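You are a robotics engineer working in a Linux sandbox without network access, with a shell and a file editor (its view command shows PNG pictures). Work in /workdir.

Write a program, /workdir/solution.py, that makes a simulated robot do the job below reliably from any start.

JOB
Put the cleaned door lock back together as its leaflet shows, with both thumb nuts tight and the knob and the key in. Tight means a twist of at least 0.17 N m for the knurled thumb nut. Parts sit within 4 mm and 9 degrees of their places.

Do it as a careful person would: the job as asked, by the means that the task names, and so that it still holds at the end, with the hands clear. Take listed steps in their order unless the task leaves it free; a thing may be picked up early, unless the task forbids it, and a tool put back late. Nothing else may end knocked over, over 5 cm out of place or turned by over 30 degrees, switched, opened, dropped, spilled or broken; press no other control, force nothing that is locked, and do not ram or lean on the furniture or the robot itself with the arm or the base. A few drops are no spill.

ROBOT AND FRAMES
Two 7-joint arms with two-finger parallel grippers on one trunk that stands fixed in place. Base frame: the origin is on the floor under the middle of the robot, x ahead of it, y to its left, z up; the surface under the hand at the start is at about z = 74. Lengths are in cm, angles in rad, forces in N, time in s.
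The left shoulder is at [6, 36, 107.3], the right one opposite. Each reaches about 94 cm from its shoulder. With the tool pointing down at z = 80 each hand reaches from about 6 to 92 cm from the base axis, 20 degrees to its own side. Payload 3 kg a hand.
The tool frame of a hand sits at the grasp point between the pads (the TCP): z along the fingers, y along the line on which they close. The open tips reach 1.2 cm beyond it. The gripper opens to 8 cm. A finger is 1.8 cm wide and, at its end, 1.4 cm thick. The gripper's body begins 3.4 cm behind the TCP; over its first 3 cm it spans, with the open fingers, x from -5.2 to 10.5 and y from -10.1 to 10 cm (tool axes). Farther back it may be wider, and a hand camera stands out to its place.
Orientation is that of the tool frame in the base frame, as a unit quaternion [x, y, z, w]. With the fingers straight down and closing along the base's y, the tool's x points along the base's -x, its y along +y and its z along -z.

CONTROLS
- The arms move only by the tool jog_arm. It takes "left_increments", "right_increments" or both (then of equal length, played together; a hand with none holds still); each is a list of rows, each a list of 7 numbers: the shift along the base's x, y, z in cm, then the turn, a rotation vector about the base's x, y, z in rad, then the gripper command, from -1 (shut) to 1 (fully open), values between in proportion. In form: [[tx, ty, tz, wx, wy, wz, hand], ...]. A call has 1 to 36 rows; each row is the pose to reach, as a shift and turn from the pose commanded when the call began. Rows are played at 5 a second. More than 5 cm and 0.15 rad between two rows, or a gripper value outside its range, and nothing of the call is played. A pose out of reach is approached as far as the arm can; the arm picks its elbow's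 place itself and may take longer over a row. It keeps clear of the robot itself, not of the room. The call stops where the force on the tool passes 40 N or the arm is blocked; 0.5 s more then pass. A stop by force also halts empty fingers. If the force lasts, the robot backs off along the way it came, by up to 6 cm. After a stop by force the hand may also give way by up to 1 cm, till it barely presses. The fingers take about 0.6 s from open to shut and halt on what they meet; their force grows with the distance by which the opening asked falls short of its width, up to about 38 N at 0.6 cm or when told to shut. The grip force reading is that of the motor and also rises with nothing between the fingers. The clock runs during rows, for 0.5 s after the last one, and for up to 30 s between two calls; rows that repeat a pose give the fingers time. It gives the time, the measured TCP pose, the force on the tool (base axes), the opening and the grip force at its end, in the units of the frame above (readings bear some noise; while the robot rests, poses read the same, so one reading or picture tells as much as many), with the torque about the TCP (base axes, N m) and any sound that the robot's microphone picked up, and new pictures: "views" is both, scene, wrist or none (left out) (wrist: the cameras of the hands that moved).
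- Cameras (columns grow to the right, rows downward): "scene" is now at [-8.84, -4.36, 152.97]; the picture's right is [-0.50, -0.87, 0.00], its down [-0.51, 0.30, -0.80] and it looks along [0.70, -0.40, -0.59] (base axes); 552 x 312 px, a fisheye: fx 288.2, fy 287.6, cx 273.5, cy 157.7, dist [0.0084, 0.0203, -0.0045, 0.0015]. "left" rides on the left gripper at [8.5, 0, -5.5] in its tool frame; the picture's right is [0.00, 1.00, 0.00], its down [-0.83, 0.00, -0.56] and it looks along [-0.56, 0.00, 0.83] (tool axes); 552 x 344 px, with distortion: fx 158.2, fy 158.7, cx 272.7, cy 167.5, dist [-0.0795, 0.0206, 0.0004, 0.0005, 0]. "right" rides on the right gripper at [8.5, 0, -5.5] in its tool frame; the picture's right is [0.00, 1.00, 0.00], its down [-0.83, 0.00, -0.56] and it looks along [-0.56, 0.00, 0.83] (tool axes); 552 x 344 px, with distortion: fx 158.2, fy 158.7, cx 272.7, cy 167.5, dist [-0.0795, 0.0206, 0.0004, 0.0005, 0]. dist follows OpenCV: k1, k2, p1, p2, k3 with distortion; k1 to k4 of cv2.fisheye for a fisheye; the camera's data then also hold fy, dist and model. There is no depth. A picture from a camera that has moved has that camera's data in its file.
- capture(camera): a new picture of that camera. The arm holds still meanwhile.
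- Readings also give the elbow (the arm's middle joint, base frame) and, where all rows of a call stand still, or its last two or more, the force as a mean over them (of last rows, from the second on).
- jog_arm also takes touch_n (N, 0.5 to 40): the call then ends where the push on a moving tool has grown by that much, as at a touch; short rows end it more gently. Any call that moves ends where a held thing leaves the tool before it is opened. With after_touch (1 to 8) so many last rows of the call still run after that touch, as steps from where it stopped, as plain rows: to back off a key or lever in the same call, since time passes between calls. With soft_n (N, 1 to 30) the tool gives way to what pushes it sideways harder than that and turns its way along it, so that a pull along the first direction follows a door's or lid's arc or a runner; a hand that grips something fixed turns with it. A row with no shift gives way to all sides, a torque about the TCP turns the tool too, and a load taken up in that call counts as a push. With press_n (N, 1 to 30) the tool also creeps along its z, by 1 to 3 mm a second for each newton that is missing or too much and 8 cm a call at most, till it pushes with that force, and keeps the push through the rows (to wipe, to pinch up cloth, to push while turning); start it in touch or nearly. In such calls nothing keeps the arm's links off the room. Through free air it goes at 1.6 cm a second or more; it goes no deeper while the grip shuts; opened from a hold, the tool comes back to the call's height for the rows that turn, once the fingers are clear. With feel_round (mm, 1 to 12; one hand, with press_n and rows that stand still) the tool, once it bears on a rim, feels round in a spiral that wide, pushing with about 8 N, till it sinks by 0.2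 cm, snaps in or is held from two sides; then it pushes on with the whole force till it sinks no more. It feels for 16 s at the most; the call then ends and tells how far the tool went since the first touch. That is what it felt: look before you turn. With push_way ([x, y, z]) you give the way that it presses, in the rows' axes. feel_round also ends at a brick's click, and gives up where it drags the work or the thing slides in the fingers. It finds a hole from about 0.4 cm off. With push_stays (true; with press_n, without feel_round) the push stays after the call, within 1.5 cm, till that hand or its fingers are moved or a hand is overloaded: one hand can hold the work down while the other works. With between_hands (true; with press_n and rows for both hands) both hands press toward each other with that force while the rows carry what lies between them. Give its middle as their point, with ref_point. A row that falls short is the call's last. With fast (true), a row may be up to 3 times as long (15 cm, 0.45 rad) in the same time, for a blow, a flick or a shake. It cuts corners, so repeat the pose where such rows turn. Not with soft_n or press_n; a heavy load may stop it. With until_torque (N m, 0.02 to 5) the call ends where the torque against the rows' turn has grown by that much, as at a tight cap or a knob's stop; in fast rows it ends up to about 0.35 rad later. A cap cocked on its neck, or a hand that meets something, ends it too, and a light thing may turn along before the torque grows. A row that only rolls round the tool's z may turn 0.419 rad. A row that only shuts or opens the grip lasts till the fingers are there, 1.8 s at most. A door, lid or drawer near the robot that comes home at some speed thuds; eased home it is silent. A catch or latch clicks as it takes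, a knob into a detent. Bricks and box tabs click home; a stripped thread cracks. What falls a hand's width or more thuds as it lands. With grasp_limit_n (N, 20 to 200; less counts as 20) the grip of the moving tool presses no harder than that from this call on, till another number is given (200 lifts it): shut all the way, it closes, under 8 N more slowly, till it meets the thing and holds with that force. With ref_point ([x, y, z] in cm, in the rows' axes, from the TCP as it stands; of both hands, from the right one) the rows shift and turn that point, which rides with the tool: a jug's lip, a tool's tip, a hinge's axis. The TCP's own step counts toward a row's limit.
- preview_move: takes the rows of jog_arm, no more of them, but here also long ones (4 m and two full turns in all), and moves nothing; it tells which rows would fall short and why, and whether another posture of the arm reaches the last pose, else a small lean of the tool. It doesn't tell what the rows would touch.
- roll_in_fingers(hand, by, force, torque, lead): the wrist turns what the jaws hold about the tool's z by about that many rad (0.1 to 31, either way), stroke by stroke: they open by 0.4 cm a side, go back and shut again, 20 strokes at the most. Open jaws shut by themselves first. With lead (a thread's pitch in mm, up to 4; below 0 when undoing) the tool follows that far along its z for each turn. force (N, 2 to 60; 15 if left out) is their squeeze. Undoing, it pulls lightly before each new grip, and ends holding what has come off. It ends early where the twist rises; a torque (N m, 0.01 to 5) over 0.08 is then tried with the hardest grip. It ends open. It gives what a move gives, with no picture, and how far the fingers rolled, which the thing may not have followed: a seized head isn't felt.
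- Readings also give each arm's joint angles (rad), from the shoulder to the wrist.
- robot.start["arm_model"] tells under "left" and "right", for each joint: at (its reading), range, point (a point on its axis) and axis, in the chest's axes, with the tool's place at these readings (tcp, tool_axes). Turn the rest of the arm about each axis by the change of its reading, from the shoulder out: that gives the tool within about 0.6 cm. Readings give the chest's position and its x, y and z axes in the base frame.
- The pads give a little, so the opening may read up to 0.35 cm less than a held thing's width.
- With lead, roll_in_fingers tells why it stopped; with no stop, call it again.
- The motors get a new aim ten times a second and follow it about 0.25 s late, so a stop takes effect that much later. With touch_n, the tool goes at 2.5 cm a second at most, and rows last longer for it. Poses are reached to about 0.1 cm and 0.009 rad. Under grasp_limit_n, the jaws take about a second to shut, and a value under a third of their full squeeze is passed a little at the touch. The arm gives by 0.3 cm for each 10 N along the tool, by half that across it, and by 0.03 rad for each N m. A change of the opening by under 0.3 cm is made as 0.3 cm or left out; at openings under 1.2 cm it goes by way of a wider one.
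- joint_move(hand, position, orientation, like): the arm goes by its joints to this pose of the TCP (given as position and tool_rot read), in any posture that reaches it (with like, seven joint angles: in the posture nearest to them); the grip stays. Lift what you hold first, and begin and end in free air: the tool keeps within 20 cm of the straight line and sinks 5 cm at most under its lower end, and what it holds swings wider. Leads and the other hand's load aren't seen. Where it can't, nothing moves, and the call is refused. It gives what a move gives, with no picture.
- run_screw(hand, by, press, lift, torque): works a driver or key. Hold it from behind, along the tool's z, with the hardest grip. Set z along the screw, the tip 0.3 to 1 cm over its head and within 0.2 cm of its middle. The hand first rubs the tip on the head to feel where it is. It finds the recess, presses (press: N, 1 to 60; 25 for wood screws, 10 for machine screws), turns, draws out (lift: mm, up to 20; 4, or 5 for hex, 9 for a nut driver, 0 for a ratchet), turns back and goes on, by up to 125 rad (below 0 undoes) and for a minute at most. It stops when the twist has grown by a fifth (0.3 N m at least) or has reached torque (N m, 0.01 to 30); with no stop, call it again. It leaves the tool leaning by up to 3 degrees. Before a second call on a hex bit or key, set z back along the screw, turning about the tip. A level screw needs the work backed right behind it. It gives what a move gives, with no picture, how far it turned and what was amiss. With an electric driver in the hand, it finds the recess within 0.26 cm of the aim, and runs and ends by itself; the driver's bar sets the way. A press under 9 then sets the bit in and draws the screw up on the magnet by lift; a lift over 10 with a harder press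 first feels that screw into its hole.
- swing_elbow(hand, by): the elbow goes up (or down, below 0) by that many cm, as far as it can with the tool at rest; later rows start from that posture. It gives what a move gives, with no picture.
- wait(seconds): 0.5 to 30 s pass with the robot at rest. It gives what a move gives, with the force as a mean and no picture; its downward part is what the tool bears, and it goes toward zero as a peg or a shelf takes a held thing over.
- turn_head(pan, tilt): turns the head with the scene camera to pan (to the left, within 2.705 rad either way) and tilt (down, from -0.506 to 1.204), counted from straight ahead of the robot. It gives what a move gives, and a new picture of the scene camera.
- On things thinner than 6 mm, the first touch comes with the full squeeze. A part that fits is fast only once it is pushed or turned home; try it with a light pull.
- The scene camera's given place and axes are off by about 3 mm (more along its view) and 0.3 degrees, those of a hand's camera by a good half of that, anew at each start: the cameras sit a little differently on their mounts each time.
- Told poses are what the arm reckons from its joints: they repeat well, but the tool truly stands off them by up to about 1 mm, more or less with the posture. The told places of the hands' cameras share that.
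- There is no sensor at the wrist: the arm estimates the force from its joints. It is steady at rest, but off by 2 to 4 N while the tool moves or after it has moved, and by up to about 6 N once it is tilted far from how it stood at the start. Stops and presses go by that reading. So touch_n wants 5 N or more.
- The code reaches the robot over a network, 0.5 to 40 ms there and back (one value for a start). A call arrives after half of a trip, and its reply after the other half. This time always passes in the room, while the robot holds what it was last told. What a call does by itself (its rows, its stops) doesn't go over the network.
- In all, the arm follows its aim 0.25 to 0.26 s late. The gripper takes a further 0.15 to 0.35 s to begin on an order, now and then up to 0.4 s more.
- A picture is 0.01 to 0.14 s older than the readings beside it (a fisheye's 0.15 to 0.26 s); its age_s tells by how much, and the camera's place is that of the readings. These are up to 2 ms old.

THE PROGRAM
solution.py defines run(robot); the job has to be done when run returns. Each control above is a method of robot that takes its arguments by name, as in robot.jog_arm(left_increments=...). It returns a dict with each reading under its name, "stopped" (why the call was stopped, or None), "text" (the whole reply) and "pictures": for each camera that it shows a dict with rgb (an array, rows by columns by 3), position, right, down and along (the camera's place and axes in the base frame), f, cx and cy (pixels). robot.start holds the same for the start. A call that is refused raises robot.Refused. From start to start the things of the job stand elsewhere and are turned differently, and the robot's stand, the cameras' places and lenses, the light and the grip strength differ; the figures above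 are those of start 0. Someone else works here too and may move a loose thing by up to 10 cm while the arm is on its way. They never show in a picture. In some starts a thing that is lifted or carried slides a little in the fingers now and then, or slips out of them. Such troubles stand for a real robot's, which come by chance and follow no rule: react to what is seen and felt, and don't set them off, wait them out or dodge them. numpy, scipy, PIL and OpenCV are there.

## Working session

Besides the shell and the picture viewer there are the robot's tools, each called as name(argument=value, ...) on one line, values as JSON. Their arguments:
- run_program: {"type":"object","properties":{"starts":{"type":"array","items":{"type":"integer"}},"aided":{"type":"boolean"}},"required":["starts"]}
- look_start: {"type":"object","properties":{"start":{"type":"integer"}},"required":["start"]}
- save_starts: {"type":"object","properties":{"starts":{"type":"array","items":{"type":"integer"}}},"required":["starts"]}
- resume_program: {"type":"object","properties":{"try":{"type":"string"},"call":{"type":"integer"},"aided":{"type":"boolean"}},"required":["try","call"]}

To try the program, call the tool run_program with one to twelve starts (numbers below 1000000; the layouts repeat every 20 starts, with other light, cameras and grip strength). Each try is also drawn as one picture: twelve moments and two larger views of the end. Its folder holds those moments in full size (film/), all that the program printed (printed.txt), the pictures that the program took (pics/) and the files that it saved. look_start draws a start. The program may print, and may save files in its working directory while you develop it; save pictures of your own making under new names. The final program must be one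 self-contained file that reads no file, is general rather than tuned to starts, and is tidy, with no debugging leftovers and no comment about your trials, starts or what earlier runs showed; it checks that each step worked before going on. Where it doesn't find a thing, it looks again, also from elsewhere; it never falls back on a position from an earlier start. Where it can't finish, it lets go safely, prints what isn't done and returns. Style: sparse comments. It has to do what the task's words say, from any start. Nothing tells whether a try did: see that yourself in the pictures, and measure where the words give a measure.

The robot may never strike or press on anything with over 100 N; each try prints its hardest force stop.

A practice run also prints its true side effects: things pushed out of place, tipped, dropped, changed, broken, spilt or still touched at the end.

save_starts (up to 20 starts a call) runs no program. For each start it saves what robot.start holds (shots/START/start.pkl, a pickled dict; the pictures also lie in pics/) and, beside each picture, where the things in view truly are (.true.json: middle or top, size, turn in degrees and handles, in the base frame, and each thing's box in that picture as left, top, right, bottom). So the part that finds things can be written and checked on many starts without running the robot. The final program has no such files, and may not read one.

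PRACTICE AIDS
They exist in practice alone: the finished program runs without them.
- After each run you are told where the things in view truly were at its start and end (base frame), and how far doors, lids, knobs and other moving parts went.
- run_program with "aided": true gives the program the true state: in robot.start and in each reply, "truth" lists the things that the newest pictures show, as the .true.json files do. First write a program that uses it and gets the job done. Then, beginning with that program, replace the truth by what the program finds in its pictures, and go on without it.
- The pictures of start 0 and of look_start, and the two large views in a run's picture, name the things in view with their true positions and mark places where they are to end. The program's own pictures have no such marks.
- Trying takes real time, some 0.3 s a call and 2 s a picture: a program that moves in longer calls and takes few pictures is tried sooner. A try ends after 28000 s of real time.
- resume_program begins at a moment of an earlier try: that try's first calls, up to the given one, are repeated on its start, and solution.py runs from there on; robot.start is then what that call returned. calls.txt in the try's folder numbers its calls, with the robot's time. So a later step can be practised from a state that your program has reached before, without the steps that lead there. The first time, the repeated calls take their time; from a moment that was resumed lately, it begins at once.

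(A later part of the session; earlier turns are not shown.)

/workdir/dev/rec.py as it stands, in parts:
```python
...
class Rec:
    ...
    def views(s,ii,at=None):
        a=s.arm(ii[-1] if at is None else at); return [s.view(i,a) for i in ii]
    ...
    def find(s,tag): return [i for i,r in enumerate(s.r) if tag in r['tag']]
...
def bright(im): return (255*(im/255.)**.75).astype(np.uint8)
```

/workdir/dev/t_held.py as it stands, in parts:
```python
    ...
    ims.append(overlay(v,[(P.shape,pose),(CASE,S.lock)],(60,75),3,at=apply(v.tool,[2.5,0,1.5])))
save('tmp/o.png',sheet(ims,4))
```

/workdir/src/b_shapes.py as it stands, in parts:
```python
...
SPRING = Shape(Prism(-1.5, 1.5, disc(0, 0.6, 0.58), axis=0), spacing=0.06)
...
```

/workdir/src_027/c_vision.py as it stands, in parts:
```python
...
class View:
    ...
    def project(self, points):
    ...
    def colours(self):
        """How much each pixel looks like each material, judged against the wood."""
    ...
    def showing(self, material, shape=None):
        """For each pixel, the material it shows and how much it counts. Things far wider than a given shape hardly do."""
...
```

```bash
cd /workdir && cat src/a_geometry.py; cat dev/build.py dev/rec.py dev/lg.sh dev/p_debug.py dev/hooks.py
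```

```text
"""Reassemble the door lock in the order of its leaflet. Lengths are in cm, poses are 4x4 matrices."""
import itertools
from dataclasses import dataclass, replace
from functools import cache, cached_property
from operator import itemgetter

import cv2
import numpy as np
from scipy import ndimage
from scipy.spatial import cKDTree
from scipy.spatial.transform import Rotation

X, Y, Z = np.eye(3)
rad = np.radians
SCORE = itemgetter(1)


class Trouble(Exception):
    """A step can't be carried out as planned."""


def unit(v):
    return v / (np.linalg.norm(v, axis=-1, keepdims=True) + 1e-12)


def turn(vector):
    return cv2.Rodrigues(np.asarray(vector, float))[0]


def rotvec(matrix):
    return Rotation.from_matrix(matrix[:3, :3]).as_rotvec()


def frame(origin=(0, 0, 0), axes=np.eye(3)):
    pose = np.eye(4)
    pose[:3, :3], pose[:3, 3] = axes, origin
    return pose


def inv(pose):
    return frame(-pose[:3, 3] @ pose[:3, :3], pose[:3, :3].T)


def apply(pose, points):
    return np.asarray(points, float) @ pose[:3, :3].T + pose[:3, 3]


def shifted(pose, by):
    return frame(pose[:3, 3] + by, pose[:3, :3])


def twisted(pose, twist, about):
    axes = turn(twist[3:])
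    return frame(about + twist[:3] + axes @ (pose[:3, 3] - about), axes @ pose[:3, :3])


def twist_between(a, b):
    return np.r_[b[:3, 3] - a[:3, 3], rotvec(b @ inv(a))]


def angle(a, b):
    return np.arccos(np.clip(unit(a) @ unit(b), -1, 1))


def wrapped(turned):
    return np.abs((turned + np.pi) % (2 * np.pi) - np.pi)


def aligning(a, b):
    """The shortest turn that takes direction a to b."""
    axis = np.cross(a, b)
    if np.linalg.norm(axis) < 1e-9:
        axis = np.cross(a, [0.6, 0.8, 0.1])
    return turn(unit(axis) * angle(a, b))


def tool_axes(yaw, pitch=0.0):
    """Fingers down, the camera facing the way of yaw; pitch raises the camera's side."""
    return turn(Z * yaw) @ turn(Y * pitch) @ np.diag([-1.0, 1, -1])


def box(x0, x1, y0, y1):
    return np.array([[x0, y0], [x1, y0], [x1, y1], [x0, y1]], float)


def disc(x, y, radius):
    return np.array([x, y, radius], float)


def mirrored(*half):
    return np.array([*half, *[(x, -y) for x, y in half[::-1]]], float)


def within(ring, x, y):
    if ring.ndim == 1:
        return np.hypot(x - ring[0], y - ring[1]) < ring[2]
    inside = False
    for (ax, ay), (bx, by) in zip(ring, np.roll(ring, -1, 0)):
        if ay != by:
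            inside = inside ^ (((ay > y) != (by > y)) & (x < (bx - ax) * (y - ay) / (by - ay) + ax))
    return inside


def line(a, b, spacing):
    count = max(2, int(np.linalg.norm(b - a) / spacing))
    return a + (np.arange(count)[:, None] + 0.5) / count * (b - a), np.tile(unit(b - a), (count, 1))


def circle(centre, u, v, spacing):
    count = max(8, int(2 * np.pi * np.linalg.norm(u) / spacing))
    a = np.arange(count)[:, None] * 2 * np.pi / count
    return centre + np.cos(a) * u + np.sin(a) * v, unit(np.cos(a) * v - np.sin(a) * u)


class Prism:
    """An outline with holes, extruded along one of the axes."""

    def __init__(self, low, high, *rings, axis=2):
        self.low, self.high, self.rings = low, high, rings
        self.order = [i for i in range(3) if i != axis] + [axis]
        self.back = np.argsort(self.order)

    def bounds(self):
        ring = self.rings[0]
        flat = ring if ring.ndim == 2 else ring[:2] + [[-ring[2]], [ring[2]]]
        return np.array([[*flat.min(0), self.low], [*flat.max(0), self.high]])[:, self.back]

    def holds(self, *xyz):
        x, y, z = (xyz[i] for i in self.order)
        inside = within(self.rings[0], x, y)
        for hole in self.rings[1:]:
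            inside = inside & ~within(hole, x, y)
        return inside & (z > self.low) & (z < self.high)

    def upright(self, x, y, spacing):
        return line(np.array([x, y, self.low]), np.array([x, y, self.high]), spacing)

    def creases(self, spacing):
        found = []
        for ring, z in itertools.product(self.rings, (self.low, self.high)):
            if ring.ndim == 1:
                found.append(circle(np.array([*ring[:2], z]), X * ring[2], Y * ring[2], spacing))
                continue
            corners = np.c_[ring, np.full(len(ring), z)]
            for before, a, b in zip(np.roll(corners, 1, 0), corners, np.roll(corners, -1, 0)):
                found.append(line(a, b, spacing))
                if z == self.low and angle(a - before, b - a) > 0.6:
                    found.append(self.upright(*a[:2], spacing))
        return [(p[:, self.back], t[:, self.back]) for p, t in found]

    def contours(self, eye, spacing):
        ring = self.rings[0]
        if ring.ndim == 2:
            return []
        dx, dy = eye[self.order][:2] - ring[:2]
        if np.hypot(dx, dy) <= ring[2]:
            return []
        sides = np.arctan2(dy, dx) + np.arccos(ring[2] / np.hypot(dx, dy)) * np.array([1, -1])
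        found = [self.upright(ring[0] + ring[2] * np.cos(a), ring[1] + ring[2] * np.sin(a), spacing) for a in sides]
        return [(p[:, self.back], t[:, self.back]) for p, t in found]


class Ball:
    def __init__(self, centre, radii):
        self.centre, self.radii = np.array(centre, float), np.array(radii, float)

    def bounds(self):
        return np.array([self.centre - self.radii, self.centre + self.radii])

    def holds(self, *xyz):
        return sum(((v - c) / r) ** 2 for v, c, r in zip(xyz, self.centre, self.radii)) < 1

    def creases(self, spacing):
        return []

    def contours(self, eye, spacing):
        eye = (eye - self.centre) / self.radii
        u = unit(np.cross(eye, [0.6, 0.8, 0.1])) * np.sqrt(1 - 1 / (eye @ eye))
        points, tangents = circle(eye / (eye @ eye), u, np.cross(unit(eye), u), spacing / self.radii.max())
        return [(self.centre + points * self.radii, unit(tangents * self.radii))]


class Shape:
    """A union of solids, which tells its visible edges and what it hides. It has its colour between the heights painted."""

    def __init__(self, *solids, spacing=0.08, cell=0.04, painted=(-np.inf, np.inf)):
        self.solids, self.spacing, self.cell, self.painted = solids, spacing, cell, painted
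        bounds = np.vstack([solid.bounds() for solid in solids])
        self.low, self.high = bounds.min(0), bounds.max(0)
        self.corners = np.array(list(itertools.product(*zip(self.low, self.high))))
        self.centre, self.radius = (self.low + self.high) / 2, np.linalg.norm(self.high - self.low) / 2
        self.origin = self.low - 2.5 * cell

    def holds(self, x, y, z):
        return np.any(np.broadcast_arrays(*[solid.holds(x, y, z) for solid in self.solids]), axis=0)

    def paints(self, points):
        return np.digitize(points[:, 2], self.painted) == 1

    @cached_property
    def filled(self):
        return self.holds(*np.ix_(*[np.arange(a, b + 3 * self.cell, self.cell) for a, b in zip(self.origin, self.high)]))

    @cached_property
    def core(self):
        return ndimage.binary_erosion(self.filled)

    @cached_property
    def shell(self):
        return self.origin + self.cell * np.argwhere(self.filled & ~self.core)

    @cached_property
    def skin(self):
        points = np.random.default_rng(0).permutation(self.shell)
        return points[np.sort(np.unique(np.floor(points / (2.5 * self.spacing)), axis=0, return_index=True)[1])]

    @cached_property
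    def probes(self):
        """A few points of the skin, from the centre; their normals; and whether there is room in front of them."""
        points, around = self.skin[:160], np.array(list(itertools.product((-2, 0, 2), repeat=3)))
        cells = np.rint((points - self.origin) / self.cell).astype(int)
        normals = unit(-1.0 * self.filled[tuple((cells[:, None] + around).transpose(2, 0, 1))] @ around)
        return points - self.centre, normals, self.tree.query(points + 0.55 * normals)[0] > 0.45

    @cached_property
    def tree(self):
        return cKDTree(self.skin)

    @cached_property
    def creases(self):
        found = [piece for solid in self.solids for piece in solid.creases(self.spacing)]
        points, tangents = (np.vstack(column) for column in zip(*found))
        u = unit(np.cross(tangents, np.where(np.abs(tangents[:, 2:]) > 0.9, X, Z)))
        around = [self.holds(*(points + 0.02 * (np.cos(a) * u + np.sin(a) * np.cross(tangents, u))).T)
                  for a in (np.arange(12) + 0.5) * np.pi / 6]
        keep = ~np.isin(np.sum(around, 0), (0, 6, 12))
        return points[keep], tangents[keep]

    def hides(self, points, eye):
        rays = unit(eye - points) + 1e-9
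        a, b = (self.low - points) / rays, (self.high - points) / rays
        enter, leave = np.maximum(np.minimum(a, b).max(1), self.cell), np.maximum(a, b).min(1)
        leave = np.minimum(leave, np.linalg.norm(eye - points, axis=1))
        hidden, met = np.zeros(len(points), bool), np.flatnonzero(leave > enter)
        if len(met):
            count = int(np.clip((leave - enter)[met].max() / (2 * self.cell), 8, 70))
            along = enter[met, None] + (leave - enter)[met, None] * (np.arange(count) + 0.5) / count
            cells = np.rint((points[met, None] + along[..., None] * rays[met, None] - self.origin) / self.cell)
            hidden[met] = self.core[tuple(cells.astype(int).transpose(2, 0, 1))].any(1)
        return hidden

    def edges(self, eye):
        found = [self.creases] + [piece for solid in self.solids for piece in solid.contours(eye, self.spacing)]
        points, tangents = (np.vstack(column) for column in zip(*found))
        seen = ~self.hides(points, eye)
        return points[seen], tangents[seen]


def hand_boxes(opening):
    """The hand as boxes (low corner, high corner) in the tool frame; the first six are the fingers."""
    half = opening / 2
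    finger = [((-0.9, half, -0.6), (0.9, half + 1.4, 1.2)), ((-1.0, half, -1.3), (1.0, half + 1.9, -0.6)),
              ((-1.05, half, -3.4), (1.05, half + 2.65, -1.3))]
    other = [((a[0], -b[1], a[2]), (b[0], -a[1], b[2])) for a, b in finger]
    return np.array(finger + other + [
        ((-2.2, -10.2, -4.5), (2.2, 10.2, -3.4)), ((-3.0, -10.4, -10.0), (3.0, 10.4, -4.5)),
        ((-5.3, -1.9, -8.5), (-2.7, 1.9, -4.4)), ((2.7, -1.0, -10.0), (7.5, 1.0, -6.5)),
        ((-5.5, -5.5, -28.0), (5.5, 5.5, -10.0)), ((7.4, -1.9, -9.0), (11.0, 1.9, -4.6))])


@cache
def hand_points():
    """Points over the shut hand, piece by piece."""
    def faces(low, high, spacing):
        lines = [np.linspace(a, b, int(np.ceil((b - a) / spacing)) + 1) for a, b in zip(low, high)]
        points = np.stack(np.meshgrid(*lines), -1).reshape(-1, 3)
        return points[np.any(points == high, 1) | np.any(points[:, :2] == low[:2], 1)]

    boxes = hand_boxes(1e-6)
    return dict(corners=np.array([(x, y, 1.2) for x in (-0.9, 0.9) for y in (-1.4, -1e-6, 1e-6, 1.4)]),
                tips=np.vstack([faces(*b, 0.36) for b in boxes[[0, 3]]]),
                body=np.vstack([faces(*b, max(1, 0.2 * (b[1, 2] - b[0, 2]))) for b in boxes[6:]]),
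                fingers=np.vstack([faces(*b, 0.55) for b in boxes[[1, 2, 4, 5]]]))


def lowest_of_hand(tools, openings):
    """The height of the hand's lowest point, for many poses."""
    up, boxes = tools[..., 2, :3], hand_boxes(0)
    lowest = up @ boxes.mean(1).T - np.abs(up) @ (boxes[:, 1] - boxes[:, 0]).T / 2
    lowest[..., :6] -= np.abs(up[..., 1:2]) * openings[:, None] / 2
    return tools[..., 2, 3] + lowest.min(-1)
# usage: build.py [debug] [extra dev files appended]
import sys,glob
src=''.join(open(f).read() for f in sorted(glob.glob('/workdir/src/*.py')))
for f in sys.argv[1:]:
    src+='\n\n'+(open('/workdir/dev/p_debug.py').read().replace('HOOKS',open('/workdir/dev/hooks.py').read()) if f=='debug' else open(f).read())
open('/workdir/solution.py','w').write(src); compile(src,'s','exec'); print(src.count('\n'),'lines')
import sys,time; sys.path.insert(0,'dev')
from lib import *
class Rec:
    def __init__(s,name):
        s.dir=sorted(glob.glob(f'runs/*{name}*'))[-1]; s.d=load(s.dir+'/rec.pkl'); s.r=s.d['views']
    def arm(s,i):
        a=FakeArm(s.r[i]['side']); a.origin,a.mount=s.r[i]['origin'],s.r[i]['mount']; a.offset=s.r[i].get('offset',np.eye(4)); a.sharpening=s.r[i].get('sharpening',0.); return a
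    def recal(s):
        ii=[i for i in s.find('calibrate') if s.r[i]['side']=='right'][:6]; a=s.arm(ii[-1]+1); a.offset=np.eye(4); a.sharpening=0.; a.support=calibrate(a,[s.view(i,a) for i in ii],HOME,[]); return a
    def true(s,i,a,name):
        return [(apply(inv(a.origin),t['centre']),t.get('yaw',0)+90) for t in s.r[i]['truth'] if name in t['name'] and 'size' in t]
    def view(s,i,arm=None):
        r=s.r[i]; pic=dict(r['pic']); pic['rgb']=cv2.imdecode(pic['rgb'],1)
        v=view_of(dict(r,pic=pic),arm or s.arm(i)); v.rec=r; return v
    def views(s,ii,at=None):
        a=s.arm(ii[-1] if at is None else at); return [s.view(i,a) for i in ii]
    def scene(s,i):
        S=Scene()
        for p,(pose,f) in zip(S.parts,s.r[i]['parts']): p.pose,p.fitted=pose,f
        if 'lock' in s.r[i]: S.lock=s.r[i]['lock']
        S.mark_surroundings(np.unpackbits(s.d['around'])[:np.prod(Heights.SIZE)].reshape(Heights.SIZE)>0)
        return S
    def find(s,tag): return [i for i,r in enumerate(s.r) if tag in r['tag']]
def part(S,n): return [p for p in S.parts if p.name.startswith(n)][0]
def robot_stub(n=0):
    class R: start=load(f'shots/{n}/start.pkl'); Refused=Exception
    return R
def bright(im): return (255*(im/255.)**.75).astype(np.uint8)
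#!/bin/bash
# usage: lg.sh run [from-regex] [count] [exclude-regex]   (first match only)
f=$(ls -d /workdir/runs/*$1* | tail -1)/log.txt
n=$(grep -n -m1 -E "${2:-.}" $f | cut -d: -f1)
tail -n +$n $f | grep -v -E "${4:-^$}" | head -${3:-40} | sed -E 's/jog_arm stopped in row ([0-9]+) \(right hand\): TOUCH/T\1/; s/ [0-9]+s\]/]/; s/ +/ /g; s/true-est/te/; s/-0\.0 /0 /g; s/the right arm was stopped on its way/WAY/' | cut -c1-${W:-170}
# dev wrapper: logs steps, keeps all views
import pickle,time,traceback,sys
np.set_printoptions(precision=2,suppress=True,linewidth=200)
_CAP=6000; import os; _LOG=open('log.txt','w'); _REC=[]; _T0=time.time(); _ST={'real':{},'fits':[],'n':0,'tag':'','truth':{},'t':0,'F':None}
def log(*a): print(f"[{_ST['n']} {_ST['t']:.0f}s]",*a,file=_LOG,flush=True)
def _show(pose): return f"{pose[:3,3]} yaw {np.degrees(np.arctan2(pose[1,0],pose[0,0])):.1f} tilt {np.degrees(angle(pose[:3,2],Z)):.1f}"
def _tw(t): return f"{t[:3]} {np.degrees(t[3:]).round(1)}"
_NAMES={'brass latch bolt':'latch','brass follower':'follower','coil spring':'spring','blued dead bolt':'dead bolt','brass lever':'brass lever','copper lever':'copper lever','black lock cover':'cover','brass door knob':'knob','old door key':'key','knurled thumb nut':'nut'}
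def _true(part,near=None):
    F=_ST['F']; c=[t for t in _ST['truth'].get('last',[]) if _NAMES.get(t['name'],'?') in part.name and 'size' in t]
    if not c: return 'no truth'
    near=part.centre if near is None else near
    t=min(c,key=lambda t:np.linalg.norm(apply(inv(F.right.origin),t['centre'])-near))
    return f"true-est {apply(inv(F.right.origin),t['centre'])-near} yaw {(t.get('yaw',0)+270)%360-180:.0f} tilt {t.get('tilt',0)}"
class _Robot:
    def __init__(s,r): s._r=r; s.start=r.start; s.Refused=r.Refused
    def __getattr__(s,k):
        f=getattr(s._r,k)
        def call(**kw):
            assert time.time()-_T0<_CAP,'time cap'
            _ST['n']+=1; t0=time.time(); o=f(**kw); _ST['real'][k]=_ST['real'].get(k,0)+time.time()-t0; _ST['t']=o.get('time_s',_ST['t'])
            _ST['grip']=o.get('right_grasp_force',_ST.get('grip'))
            if o.get('truth'): _ST['truth']['last']=o['truth']
            if o.get('stopped') and not ('changed by as much' in o['stopped'] and _ST['tag'].endswith('/step')) or k=='roll_in_fingers' or 'out of reach' in o['text'] or 'sound' in o['text'].lower() or 'feel_round' in kw: log('   !',k,' '.join(l for l in o['text'].split('\n') if not l.startswith(('left_','right_','time_s','chest','head','right joints','left joints'))).split('; the commanded pose')[0].replace('the force on the tool changed by as much as was asked','TOUCH')[:420])
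            return o
        return call
def _safe(f,*a,**k):
    try: return f(*a,**k)
    except Trouble: raise
    except Exception as e: log('HOOK',repr(e)); return None
def _wrap(cls,name,after=None,before=None):
    f=getattr(cls,name)
    def g(s,*a,**k):
        old=_ST['tag']; _ST['tag']=old+'/'+name; b=_safe(before,s,*a,**k) if before else None; t=time.process_time()
        try: r=f(s,*a,**k)
        except Trouble as e: log(name,'TROUBLE',e); raise
        finally: _ST['tag']=old
        m=_safe(after,s,r,b,*a,**k)
        if m is not None: log(name,m,f'({time.process_time()-t:.0f}s)' if time.process_time()-t>6 else '')
        return r
    setattr(cls,name,g)
_look=Arm.look
def _l(s):
    v=_look(s); F=_ST['F']
    _REC.append(dict(n=_ST['n'],tag=_ST['tag'],side=s.side,pose=s.told,w=s.width,origin=s.origin,mount=s.mount,offset=s.offset,sharpening=s.sharpening,joints=s.joints,truth=_ST['truth'].get('last'),
        pic=dict(rgb=cv2.imencode('.png',v.rgb)[1],dist=v.lens,f=v.focal[0],fy=v.focal[1],cx=v.middle[0],cy=v.middle[1],position=v.told[:3,3],right=v.told[:3,0],down=v.told[:3,1],along=v.told[:3,2]),
        parts=[(p.pose,p.fitted) for p in F.scene.parts],lock=F.scene.lock,gripped=F.gripped,held=F.held and F.held.name,in_hand=F.in_hand))
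    v.index=len(_REC)-1; return v
Arm.look=_l
_init=Worker.__init__
def _i(s,r): _init(s,r); _ST['F']=s
Worker.__init__=_i
HOOKS
_run=run
def run(robot):
    log(os.getcwd())
    try: _run(_Robot(robot))
    except Exception: log(traceback.format_exc()); print(traceback.format_exc()[-600:])
    log('END real %.0f cpu %.0f'%(time.time()-_T0,time.process_time()),{k:round(v) for k,v in _ST['real'].items()}); pickle.dump(dict(views=_REC,around=np.packbits(_ST['F'].scene.around)),open('rec.pkl','wb'))
def _c(v): return '['+' '.join(('%.2f'%x).replace('-0.00','0').replace('0.00','0').replace('0.','.',int(abs(x)<1)) for x in v)+']'
def _t(t): return _c(t[:3])+'('+' '.join('%.0f'%x for x in np.degrees(t[3:])).replace('-0','0')+')'
_fit=fit
def fit(*a,**k):
    r=_fit(*a,**k); _ST['fits']=_ST['fits'][-40:]+[r]; return r
def _clear(*a): _ST['fits']=[]
_wrap(Worker,'calibrate',lambda s,r,b:f"{s.arm.side} origin {_show(s.arm.origin)} mount {_t(twist_between(HOME,s.arm.mount))} off {s.arm.offset[1,3]:.2f} sup {_ST['fits'][-1][1]:.2f}")
_wrap(Worker,'survey',lambda s,r,b,*a:' '.join(f"{p.name[:3]}:{p.merit:.2f}@{p.centre[0]:.0f},{p.centre[1]:.0f}" for p in s.scene.loose))
_wrap(Scene,'inspect',lambda s,r,b,p,v,a=False:f"v{v[0].index} {p.name} {'ASTRAY ' if a else ''}{r[1]:.2f} {_show(r[0])} {_true(p,apply(r[0],p.shape.centre))}")
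_gone=Scene.gone
def _g(s,p,v):
    r=_gone(s,p,v)
    if r: log('GONE',p.name,_true(p))
    return r
Scene.gone=_g
_wrap(Arm,'swing_to',lambda s,r,b,p:f"q3 {b:.1f}->{s.joints[2]:.1f}" if abs(b-s.joints[2])>.7 else None,lambda s,p:s.joints[2])
_wrap(Planner,'next_move',lambda s,r,b,p:f"{r.arm.side} {r.part.name} cost {r.cost:.1f} open {r.opening:.1f} lean {np.degrees(angle((r.pose@r.grip.tool)[:3,2],-Z)):.0f} -> {'lock' if r.goal is None else _show(r.goal)}")
_wrap(Fitter,'grip',lambda s,r,b,m:f"{m.part.name} v{len(_REC)-1} {_ST['fits'][-1][1]:.2f} w {s.arm.width:.2f}/{m.grip.width} F {_ST['grip']} hold {_c((s.in_hand@m.grip.holding)[:3,3])}")
def _inh(s,p,q): return _t(np.r_[apply(p,s.held.shape.centre)-apply(q,s.held.shape.centre),rotvec(p@inv(q))])
def _hf(s): return _ST['fits'][-1:]*7 if s.held.shape is SPRING else _ST['fits'][-(11 if s.held.shape is COVER else 7):]
_wrap(Fitter,'lift',lambda s,r,b,p:None)
_wrap(Fitter,'check_hold',lambda s,r,b,over_lock=0:f"v{r.index} {max(f[1] for f in _hf(s)[:-6]):.2f}/{max(f[1] for f in _hf(s)[-6:]):.2f} {_inh(s,s.in_hand,b)}{' SLID' if s.gripped is not b else ''}",lambda s,**k:_clear() or s.gripped)
_wrap(Fitter,'check_case',lambda s,r,b,v:f"{len(_ST['fits'])}:{_ST['fits'][-1][1]:.2f} {_t(twist_between(b,s.scene.lock))}",lambda s,v:_clear() or s.scene.lock)
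_wrap(Fitter,'step',lambda s,r,b,t,st,f=7:f"{'touch' if r else 'down'} {(s.arm.pose-t)[2,3]:.2f} F {_c(s.arm.force)}" if st<.2 else None)
def _yaw(p): return np.degrees(np.arctan2(*-p[1::-1,0]))
_wrap(Fitter,'insert',lambda s,r,b,p,i:f"{p.name} short {(s.arm.pose@s.in_hand-(s.scene.place(p) if i else p.stand))[2,3]:.2f} camera yaw {_yaw(s.arm.pose)+180:.0f}")
_wrap(Fitter,'tighten',lambda s,r,b,p:None if r else f"FAILED z {s.arm.pose[2,3]-b:.2f}",lambda s,p:s.arm.pose[2,3])
_mv=Arm.move
def _m(s,*a,**k):
    r=_mv(s,*a,**k); _ST.setdefault('tq',[]).append((s.torque[2],s.force[2],s.pose[2,3])); return r
Arm.move=_m
def _nutyaw(p):
    F=_ST['F']; T=[t for t in _ST['truth'].get('last',[]) if 'size' in t]; n=[t for t in T if 'nut' in t['name']]; c=[t for t in T if t['name'].endswith('cover')]
    if not n or not c or p.shape is not NUT: return ''
    n=min(n,key=lambda t:np.linalg.norm(apply(inv(F.right.origin),t['centre'])-F.scene.place(p)[:3,3])); return f"nutyaw {(n['yaw']-c[0]['yaw'])%360:.0f}"
_wrap(Fitter,'bear_down',lambda s,r,b,p:f"{r} rolled {p.rolled:.1f} fit {_ST['fits'][-1][1]:.2f} off {_c((_ST['fits'][-1][0]-b)[:2,3])} z {_ST['tq'][-3][2]:.2f} F {_ST['tq'][-3][1]:.0f} {_ST['tq'][-2][1]:.0f} Tz {_ST['tq'][-2][0]:.2f} {_nutyaw(p)}",lambda s,p:s.arm.pose)
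for _n in ('feel_in','work_in','rock'): _wrap(Fitter,_n,lambda s,r,b,*a:f"{r} {_t(twist_between(b,s.arm.pose))} F {_c(s.arm.force)}",lambda s,*a:s.arm.pose)
def _off(s,o,pose): P=s.place(o); pose=o.nearest(pose,P); return _t(np.r_[apply(pose,o.shape.centre)-apply(P,o.shape.centre),rotvec(pose@inv(P))])
def _seat(s,r,b,p,v):
    f=_ST['fits']; m=f"{p.name[:3]}{'*'*(len(v)>3)} {'ok' if r else 'BAD'} {max(x[1] for x in f[:-2]):.2f}/{max(x[1] for x in f[-2:]):.2f}{_off(s,p,p.pose)}"
    _ST.setdefault('seat',[]).append(m)
_wrap(Scene,'check_seat',_seat,_clear)
_wrap(Scene,'follow_lock',lambda s,r,b,*a:_ST.update(ls=max(f[1] for f in _ST['fits'][-5:])))
def _caseyaw():
    c=[t for t in _ST['truth'].get('last',[]) if 'case' in t['name'] and 'size' in t]
    if not c: return ''
    F=_ST['F']; return f"case te {_c((apply(inv(F.right.origin),c[0]['centre'])-F.scene.lock[:3,3])[:2])} {c[0]['yaw']+90:.0f}"
_wrap(Fitter,'verify',lambda s,r,b,p:f"v{len(_REC)-3} {(_ST['seat'] or ['LOST'])[-1]} {_true(p)} lock {_ST['ls']:.2f} {_t(twist_between(HOME,s.scene.lock))} {_caseyaw()} {_nutyaw(p)}\n      others "+' '.join(_ST['seat'][:-1]),lambda s,p:_ST.update(seat=[]))
_wrap(Fitter,'recover',lambda s,r,b:'')
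_wrap(Fitter,'erect',lambda s,r,b:f"w {s.arm.width:.2f} at {_c(s.arm.pose[:3,3])} key {_c(s.in_hand[:3,3])} bow {_c(apply(s.in_hand,BOW))} X {_c(s.in_hand[:3,0])}")
```

```bash
cd /workdir && W=190 bash dev/lg.sh 028_start136 "verify.* fol" 70 "others|check_case|check_hold"
```

```text
[224] verify v63 fol ok 0.44/0.46[0 0 0](0 0 0) te [-0.02 0.01 0.05] yaw 178 tilt 0 lock 0.46 [0 .05 0](0 0 0) case te [-.01 .01] 0 
[230] inspect v66 spring 0.29 [20.79 5.46 -0. ] yaw 179.2 tilt 0.0 te [-21.59 8.79 -0.86] yaw 0 tilt 0 
[249] survey spr:0.50@20,-18 cov:1.12@-18,6 fir:1.02@5,-21 sec:0.55@20,-19 key:0.76@23,3 kno:0.92@18,11 (28s)
[258] inspect v77 spring 0.33 [ 17.6 -19.34 2.3 ] yaw -155.1 tilt 84.5 te [-18.95 33.36 -2.62] yaw 0 tilt 0 
[276] survey spr:0.27@-10,-1 cov:1.16@-18,6 fir:1.06@20,-19 sec:0.88@4,-21 key:0.88@23,3 kno:0.93@18,11 (29s)
[282] inspect v89 spring 0.13 [-9.52 -1.24 -0.33] yaw 89.5 tilt 0.4 te [ 8.73 15.49 -0.53] yaw 0 tilt 0 
[300] survey spr:0.28@4,-21 cov:1.14@-18,6 fir:1.10@20,-19 sec:0.64@4,-21 key:0.94@23,3 kno:0.80@18,11 (29s)
[306] inspect v101 spring 0.37 [ 5.61 -21.09 -0.9 ] yaw 90.2 tilt 0.0 te [-6.4 35.35 0.04] yaw 0 tilt 0 
[312] inspect v101 spring 0.23 [ 6. -21.09 0.77] yaw -105.0 tilt 62.1 te [-6.94 34.84 -1.31] yaw 0 tilt 0 
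[312] inspect v101 spring ASTRAY 0.40 [ 4.57 -20.5 0.17] yaw -36.3 tilt 59.6 te [-5.79 35.04 -0.73] yaw 0 tilt 0 
[314] swing_to q3 0.5->-0.4 
[332] survey spr:0.64@-1,14 cov:1.13@-18,6 fir:1.09@20,-19 sec:1.02@5,-21 key:0.77@23,3 kno:0.87@18,11 (29s)
[338] inspect v115 spring ASTRAY 0.57 [5.46 2.44 0. ] yaw 1.1 tilt 0.0 te [-6.26 11.82 -0.86] yaw 0 tilt 0 
[344] inspect v118 spring ASTRAY 0.56 [ 2.49 -1.08 -0.13] yaw 90.0 tilt 2.8 te [-3.25 15.33 -0.73] yaw 0 tilt 0 
[344] recover 
[350] inspect v121 spring ASTRAY 0.63 [5.4 2.3 0.26] yaw -1.6 tilt 0.0 te [-6.2 11.95 -1.12] yaw 0 tilt 0 
[356] inspect v124 spring ASTRAY 0.60 [ 2.36 -1.09 0. ] yaw 89.8 tilt 0.0 te [-3.15 15.35 -0.86] yaw 0 tilt 0 
[362] inspect v127 spring ASTRAY 0.59 [5.47 2.43 0. ] yaw -1.2 tilt 0.0 te [-6.26 11.83 -0.86] yaw 0 tilt 0 
[368] inspect v130 spring ASTRAY 0.59 [ 2.36 -1.1 0. ] yaw 90.0 tilt 0.0 te [-3.15 15.36 -0.86] yaw 0 tilt 0 
[374] inspect v133 spring ASTRAY 0.62 [5.44 2.29 0.28] yaw -1.9 tilt 4.7 te [-6.19 11.96 -1.14] yaw 0 tilt 0 
[380] inspect v136 spring ASTRAY 0.58 [ 2.37 -1.08 -0. ] yaw 90.1 tilt 0.0 te [-3.17 15.34 -0.86] yaw 0 tilt 0 
[380] recover 
[386] inspect v139 spring ASTRAY 0.45 [ 2.48 -1.08 -0. ] yaw 90.2 tilt 0.0 te [-3.27 15.33 -0.86] yaw 0 tilt 0 
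[392] inspect v139 spring 0.00 [0.81 1.44 0.01] yaw -71.7 tilt 7.8 te [-1.65 12.88 -0.86] yaw 0 tilt 0 
[392] inspect v139 spring ASTRAY 0.59 [ 5.41 2.47 -0. ] yaw 0.0 tilt 0.0 te [-6.2 11.79 -0.86] yaw 0 tilt 0 (7s)
[398] inspect v145 spring ASTRAY 0.47 [5.42 2.55 0. ] yaw -0.3 tilt 0.0 te [-6.22 11.71 -0.86] yaw 0 tilt 0 
[404] inspect v145 spring 0.38 [5.42 2.55 0. ] yaw 179.9 tilt 0.0 te [-6.22 11.71 -0.86] yaw 0 tilt 0 
[404] inspect v145 spring ASTRAY 0.48 [5.45 2.4 0.14] yaw -1.0 tilt 2.1 te [-6.22 11.87 -1. ] yaw 0 tilt 0 (6s)
[410] inspect v151 cover 1.18 [-17.98 6.51 1. ] yaw 0.0 tilt 0.0 te [-0.02 -0.04 0.04] yaw 0 tilt 0 
[410] next_move right cover cost 0.0 open 4.6 lean 0 -> lock 
[416] grip cover v154 0.72 w 2.69/2.78 F 41.9 hold [0 0 -.01] 
[428] step down 0.16 F [-.80 -.40 2.10] 
[429] rock None [-.03 .09 -.04](0 0 0) F [-.40 -.80 4.20] 
[429] insert cover short 0.00 camera yaw 315 
[438] verify v158 cov ok 0.45/0.47[-.03 -.02 0](0 0 0) te [0.03 0.05 0.06] yaw 0 tilt 0 lock 0.49 [0 .13 0](0 0 0) case te [0 .03] 0 
[448] inspect v161 first nut 0.97 [ 19.96 -18.67 -0. ] yaw 162.4 tilt 0.0 te [ 0.02 0.01 -0.01] yaw 162 tilt 0 
[448] next_move right first nut cost 0.1 open 4.2 lean 3 -> [ 6. -14. 0.03] yaw -90.0 tilt 0.0 (33s)
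[449] ! jog_arm right hand out of reach, approached as far as the arm can: row 15 (row 15: joint 4 at its end (1 is at the shoulder); short by 1.3 cm and 0.07 rad)
[450] ! jog_arm right hand out of reach, approached as far as the arm can: row 1 (row 1: joint 4 at its end (1 is at the shoulder); short by 1.2 cm and 0.07 rad)
[451] ! jog_arm right hand out of reach, approached as far as the arm can: row 1 (row 1: joint 4 at its end (1 is at the shoulder); short by 1.1 cm and 0.052 rad)
[456] grip first nut v164 0.56 w 2.30/2.38 F 42.0 hold [.03 0 -.07] 
[460] ! jog_arm stopped in row 13 (right hand): the held thing left the tool
[464] recover 
[466] swing_to q3 1.4->0.6 
[474] inspect v166 first nut ASTRAY 0.99 [ 4.34 -15.84 1.27] yaw -117.6 tilt 176.9 te [-0.03 -0.02 0.02] yaw 36 tilt 180 
[480] inspect v169 first nut ASTRAY 0.96 [ 4.39 -15.85 1.27] yaw -110.0 tilt 175.5 te [-0.06 0.02 0.02] yaw 36 tilt 180 
[480] next_move right first nut cost 8.4 open 4.2 lean 1 -> [ 2.99 -14.05 1.4 ] yaw 118.6 tilt 175.5 
[486] grip first nut v172 0.47 w 2.30/2.38 F 41.9 hold [.06 0 .02] 
[492] step down 0.02 F [-.90 .10 .30] 
[501] inspect v174 first nut 0.92 [ 2.89 -13.94 1.34] yaw 125.3 tilt 173.7 te [ 0.02 0.01 -0.06] yaw -96 tilt 180 
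[501] next_move right first nut cost 8.2 open 4.2 lean 1 -> [ 3.05 -13.95 1.43] yaw 7.9 tilt 173.7 
[507] grip first nut v177 0.33 w 2.28/2.38 F 41.8 hold [-.08 0 0] 
[513] step down -0.00 F [-1.80 -.70 .80] 
[520] swing_to q3 -1.0->0.0 
[524] inspect v179 first nut 0.53 [ 2.89 -13.9 1.32] yaw 12.5 tilt 175.1 te [ 1.53 -6.63 -0.63] yaw 42 tilt 17 
[530] inspect v179 first nut 0.31 [ 2.89 -13.91 1.33] yaw 14.0 tilt 174.9 te [ 1.53 -6.62 -0.64] yaw 42 tilt 17 
[530] inspect v179 first nut ASTRAY 0.61 [ 4.32 -20.89 -0.19] yaw -82.6 tilt 16.3 te [ 0.01 0.23 -0.39] yaw 42 tilt 17 
[550] survey fir:0.97@-4,-9 sec:0.90@4,-21 key:0.89@23,3 kno:0.90@18,11 (25s)
[556] inspect v194 first nut 0.93 [-4.36 -9.02 1.31] yaw 118.8 tilt 174.0 te [-0.02 0.01 -0.02] yaw 159 tilt 180 
[556] next_move right first nut cost 8.6 open 4.2 lean 2 -> [ -3.06 -11.03 1.42] yaw 164.1 tilt 174.0 
[562] grip first nut v197 0.32 w 2.25/2.38 F 42.1 hold [0 0 .03] 
[564] lift TROUBLE the first nut has slid in the fingers
[570] step down 0.02 F [-.50 -.90 1.20] 
[574] recover 
[583] inspect v199 first nut 0.96 [ -3.27 -10.93 1.3 ] yaw -2.2 tilt 174.3 te [ 0.09 0.01 -0.02] yaw 19 tilt 180 
[583] next_move right first nut cost 8.4 open 4.2 lean 2 -> [ -3.06 -10.98 1.42] yaw -2.6 tilt 174.3 
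[593] grip first nut v202 0.32 w 2.30/2.38 F 41.6 hold [.01 0 0] 
[595] lift TROUBLE the first nut has slid in the fingers
[600] step down 0.02 F [-.20 -1.50 1.90] 
[604] recover 
```

```bash
cd /workdir && grep -h "inspect.*spring" runs/02[4-8]*/log.txt | sed -E 's/ +/ /g' | cut -c1-150 | grep ASTRAY | head -50; cat dev/t_ins.py
```

```text
[299 583s] inspect v74 spring ASTRAY 0.59 [16.51 11.77 -0. ] yaw 79.2 tilt 0.0 true-est [ 0.03 0.05 -0. ] yaw -100 tilt 0 
[321 547s] inspect v88 spring ASTRAY 0.80 [ -9.15 -13.28 -0. ] yaw -52.4 tilt 0.0 true-est [-0.09 -0.13 0.01] yaw -53 tilt 58 
[385 692s] inspect v98 spring ASTRAY 0.61 [ 5.89 -0.47 0.36] yaw -63.9 tilt 0.0 true-est [-0.24 0.06 0.08] yaw 117 tilt 81 (8s)
[444 833s] inspect v122 spring ASTRAY 0.46 [ 6.1 -0.44 0.7 ] yaw -59.3 tilt 0.0 true-est [-0.45 0.04 -0.26] yaw 117 tilt 81 (8s)
[462 876s] inspect v131 spring ASTRAY 0.55 [ 5.87 -0.47 0.35] yaw 116.2 tilt 0.0 true-est [-0.23 0.06 0.09] yaw 117 tilt 81 (7s)
[480 917s] inspect v140 spring ASTRAY 0.44 [ 5.39 -0.18 0.56] yaw 130.7 tilt 0.0 true-est [ 0.26 -0.22 -0.12] yaw 117 tilt 81 (8s)
[277 515s] inspect v79 spring ASTRAY 0.24 [30.08 5.41 1.35] yaw -3.9 tilt 53.8 true-est [-30.45 8.92 -2.07] yaw 0 tilt 0 
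[312 604s] inspect v101 spring ASTRAY 0.40 [ 4.57 -20.5 0.17] yaw -36.3 tilt 59.6 true-est [-5.79 35.04 -0.73] yaw 0 tilt 0 
[338 673s] inspect v115 spring ASTRAY 0.57 [5.46 2.44 0. ] yaw 1.1 tilt 0.0 true-est [-6.26 11.82 -0.86] yaw 0 tilt 0 
[344 682s] inspect v118 spring ASTRAY 0.56 [ 2.49 -1.08 -0.13] yaw 90.0 tilt 2.8 true-est [-3.25 15.33 -0.73] yaw 0 tilt 0 
[350 692s] inspect v121 spring ASTRAY 0.63 [5.4 2.3 0.26] yaw -1.6 tilt 0.0 true-est [-6.2 11.95 -1.12] yaw 0 tilt 0 
[356 701s] inspect v124 spring ASTRAY 0.60 [ 2.36 -1.09 0. ] yaw 89.8 tilt 0.0 true-est [-3.15 15.35 -0.86] yaw 0 tilt 0 
[362 710s] inspect v127 spring ASTRAY 0.59 [5.47 2.43 0. ] yaw -1.2 tilt 0.0 true-est [-6.26 11.83 -0.86] yaw 0 tilt 0 
[368 720s] inspect v130 spring ASTRAY 0.59 [ 2.36 -1.1 0. ] yaw 90.0 tilt 0.0 true-est [-3.15 15.36 -0.86] yaw 0 tilt 0 
[374 729s] inspect v133 spring ASTRAY 0.62 [5.44 2.29 0.28] yaw -1.9 tilt 4.7 true-est [-6.19 11.96 -1.14] yaw 0 tilt 0 
[380 739s] inspect v136 spring ASTRAY 0.58 [ 2.37 -1.08 -0. ] yaw 90.1 tilt 0.0 true-est [-3.17 15.34 -0.86] yaw 0 tilt 0 
[386 748s] inspect v139 spring ASTRAY 0.45 [ 2.48 -1.08 -0. ] yaw 90.2 tilt 0.0 true-est [-3.27 15.33 -0.86] yaw 0 tilt 0 
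[392 761s] inspect v139 spring ASTRAY 0.59 [ 5.41 2.47 -0. ] yaw 0.0 tilt 0.0 true-est [-6.2 11.79 -0.86] yaw 0 tilt 0 (7s)
[398 777s] inspect v145 spring ASTRAY 0.47 [5.42 2.55 0. ] yaw -0.3 tilt 0.0 true-est [-6.22 11.71 -0.86] yaw 0 tilt 0 
[404 788s] inspect v145 spring ASTRAY 0.48 [5.45 2.4 0.14] yaw -1.0 tilt 2.1 true-est [-6.22 11.87 -1. ] yaw 0 tilt 0 (6s)
[270 463s] inspect v74 spring ASTRAY 0.78 [ 0.09 -10.93 -0. ] yaw -87.7 tilt 0.0 true-est [-0.04 -0.03 -0.03] yaw -90 tilt 0 
# re-runs inspect on recorded view groups; usage: t_ins.py runs mode(drop|normal) part-regex shard nshards [every]
from rec import *
import re
TN={'latch':'latch','follower':'follower','spring':'spring','dead bolt':'dead bolt','brass lever':'brass lever','copper lever':'copper lever','cover':'cover','knob':'knob','key':'key','first nut':'nut','second nut':'nut'}
jobs=[]
for f in sorted(g for r in sys.argv[1].split(',') for g in glob.glob(f'runs/{r}*/log.txt')):
    L=open(f).read().split('\n'); seen={}; dropped=None
    for l in L:
        m=re.search(r'next_move \w+ (.*) cost',l)
        if m: cur=m[1]
        if 'DROP ' in l or 'left the tool' in l or 'slipped' in l: dropped=cur
        m=re.search(r'inspect v(\d+) (.*?) (ASTRAY )?(-?\d\.\d\d) .*true-est \[(.*?)\]',l)
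        if m:
            k=(f.split('/')[1],m[2],int(m[1])); e=np.linalg.norm(np.array(m[5].split(),float))
            if k not in seen: seen[k]=[dropped==m[2],[]]
            seen[k][1].append((float(m[4]),e))
    jobs+=[(k,v[1]) for k,v in seen.items() if v[0]==(sys.argv[2]=='drop') and re.search(sys.argv[3],k[1])]
jobs=jobs[::int(sys.argv[6]) if len(sys.argv)>6 else 1]; R=None
for (run,name,i),old in jobs[int(sys.argv[4])::int(sys.argv[5])]:
    if R is None or run not in R.dir: R=Rec(run)
    S=R.scene(i+2); P=part(S,name); A=R.arm(i+2); V=R.views([i,i+1,i+2])
    T=[t for t in R.r[i+2]['truth'] if TN[name] in t['name'] and 'size' in t]
    if not T: continue
    C=[apply(inv(A.origin),t['centre']) for t in T]; j=np.argmin([np.linalg.norm(c-P.centre) for c in C]); d=np.linalg.norm((C[j]-P.centre)[:2])
    if d>(7 if sys.argv[2]=='drop' else 3) and d<99 and os.environ.get('FAR') is None: continue
    t=time.process_time(); pose,merit=S.inspect(P,V,sys.argv[2]=='drop'); e=min(np.linalg.norm(c-apply(pose,P.shape.centre)) for c in C)
    print(f"{run[:3]}/{run[9:]} {name[:6]} v{i} d{d:.0f} z{C[j][2]:.1f} t{T[j].get('tilt',0)} old {' '.join('%.2f/%.1f'%o for o in old)} NEW {merit:.2f}/{e:.1f} t{np.degrees(angle(pose[:3,2],Z)):.0f} {time.process_time()-t:.0f}s{' <<<' if e>.45 else ''}",flush=True)
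```

```bash
cd /workdir && cat > dev/t_sp.py <<'E'
from rec import *
R=Rec('028_start136')
ii=R.find('survey'); groups=[]
for i in ii:
    if groups and i==groups[-1][-1]+1: groups[-1].append(i)
    else: groups.append([i])
print(groups)
c=np.array([-0.8,14.25,-0.3]); rows=[]
for g in groups[:5]:
    V=R.views(g); V=sorted(V,key=lambda v:np.linalg.norm(v.eye-c))[:4]; a=[];b=[]
    for v in V:
        p=v.project(c[None])[0].astype(int); 
        def crop(im):
            im=np.pad(im,((60,60),(60,60))+((0,0),)*(im.ndim-2)); return cv2.resize(im[p[1]+60-25:p[1]+60+25,p[0]+60-30:p[0]+60+30],None,fx=3,fy=3,interpolation=cv2.INTER_CUBIC)
        s=v.showing('steel',SPRING)
        a.append(crop(bright(v.rgb))); a.append(crop(np.uint8(255*np.dstack([v.colours['steel'],s[...,0],v.colours['table']]))))
    print([np.round(v.eye).tolist() for v in V])
    rows.append(np.hstack(a))
cv2.imwrite('tmp/o.png',np.vstack(rows)[...,::-1])
E
python dev/t_sp.py
```

```text
[[7, 8, 9, 10, 11, 12, 13, 14, 15], [69, 70, 71, 72, 73, 74, 75, 76], [80, 81, 82, 83, 84, 85, 86, 87, 88], [92, 93, 94, 95, 96, 97, 98, 99, 100], [107, 108, 109, 110, 111, 112, 113, 114], [185, 186, 187, 188, 189, 190, 191, 192, 193]]
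[[-0.0, 7.0, 22.0], [-0.0, -6.0, 22.0], [-22.0, 7.0, 22.0], [22.0, 7.0, 22.0]]
[[-0.0, 12.0, 22.0], [-0.0, -2.0, 22.0], [22.0, 12.0, 22.0], [-22.0, -2.0, 22.0]]
[[-0.0, 10.0, 22.0], [-0.0, -2.0, 22.0], [-22.0, 10.0, 22.0], [22.0, 10.0, 22.0]]
[[-0.0, 7.0, 22.0], [-0.0, -6.0, 22.0], [-22.0, 7.0, 22.0], [22.0, 7.0, 22.0]]
[[-0.0, 12.0, 22.0], [-0.0, -2.0, 22.0], [22.0, 12.0, 22.0], [-22.0, -2.0, 22.0]]
```

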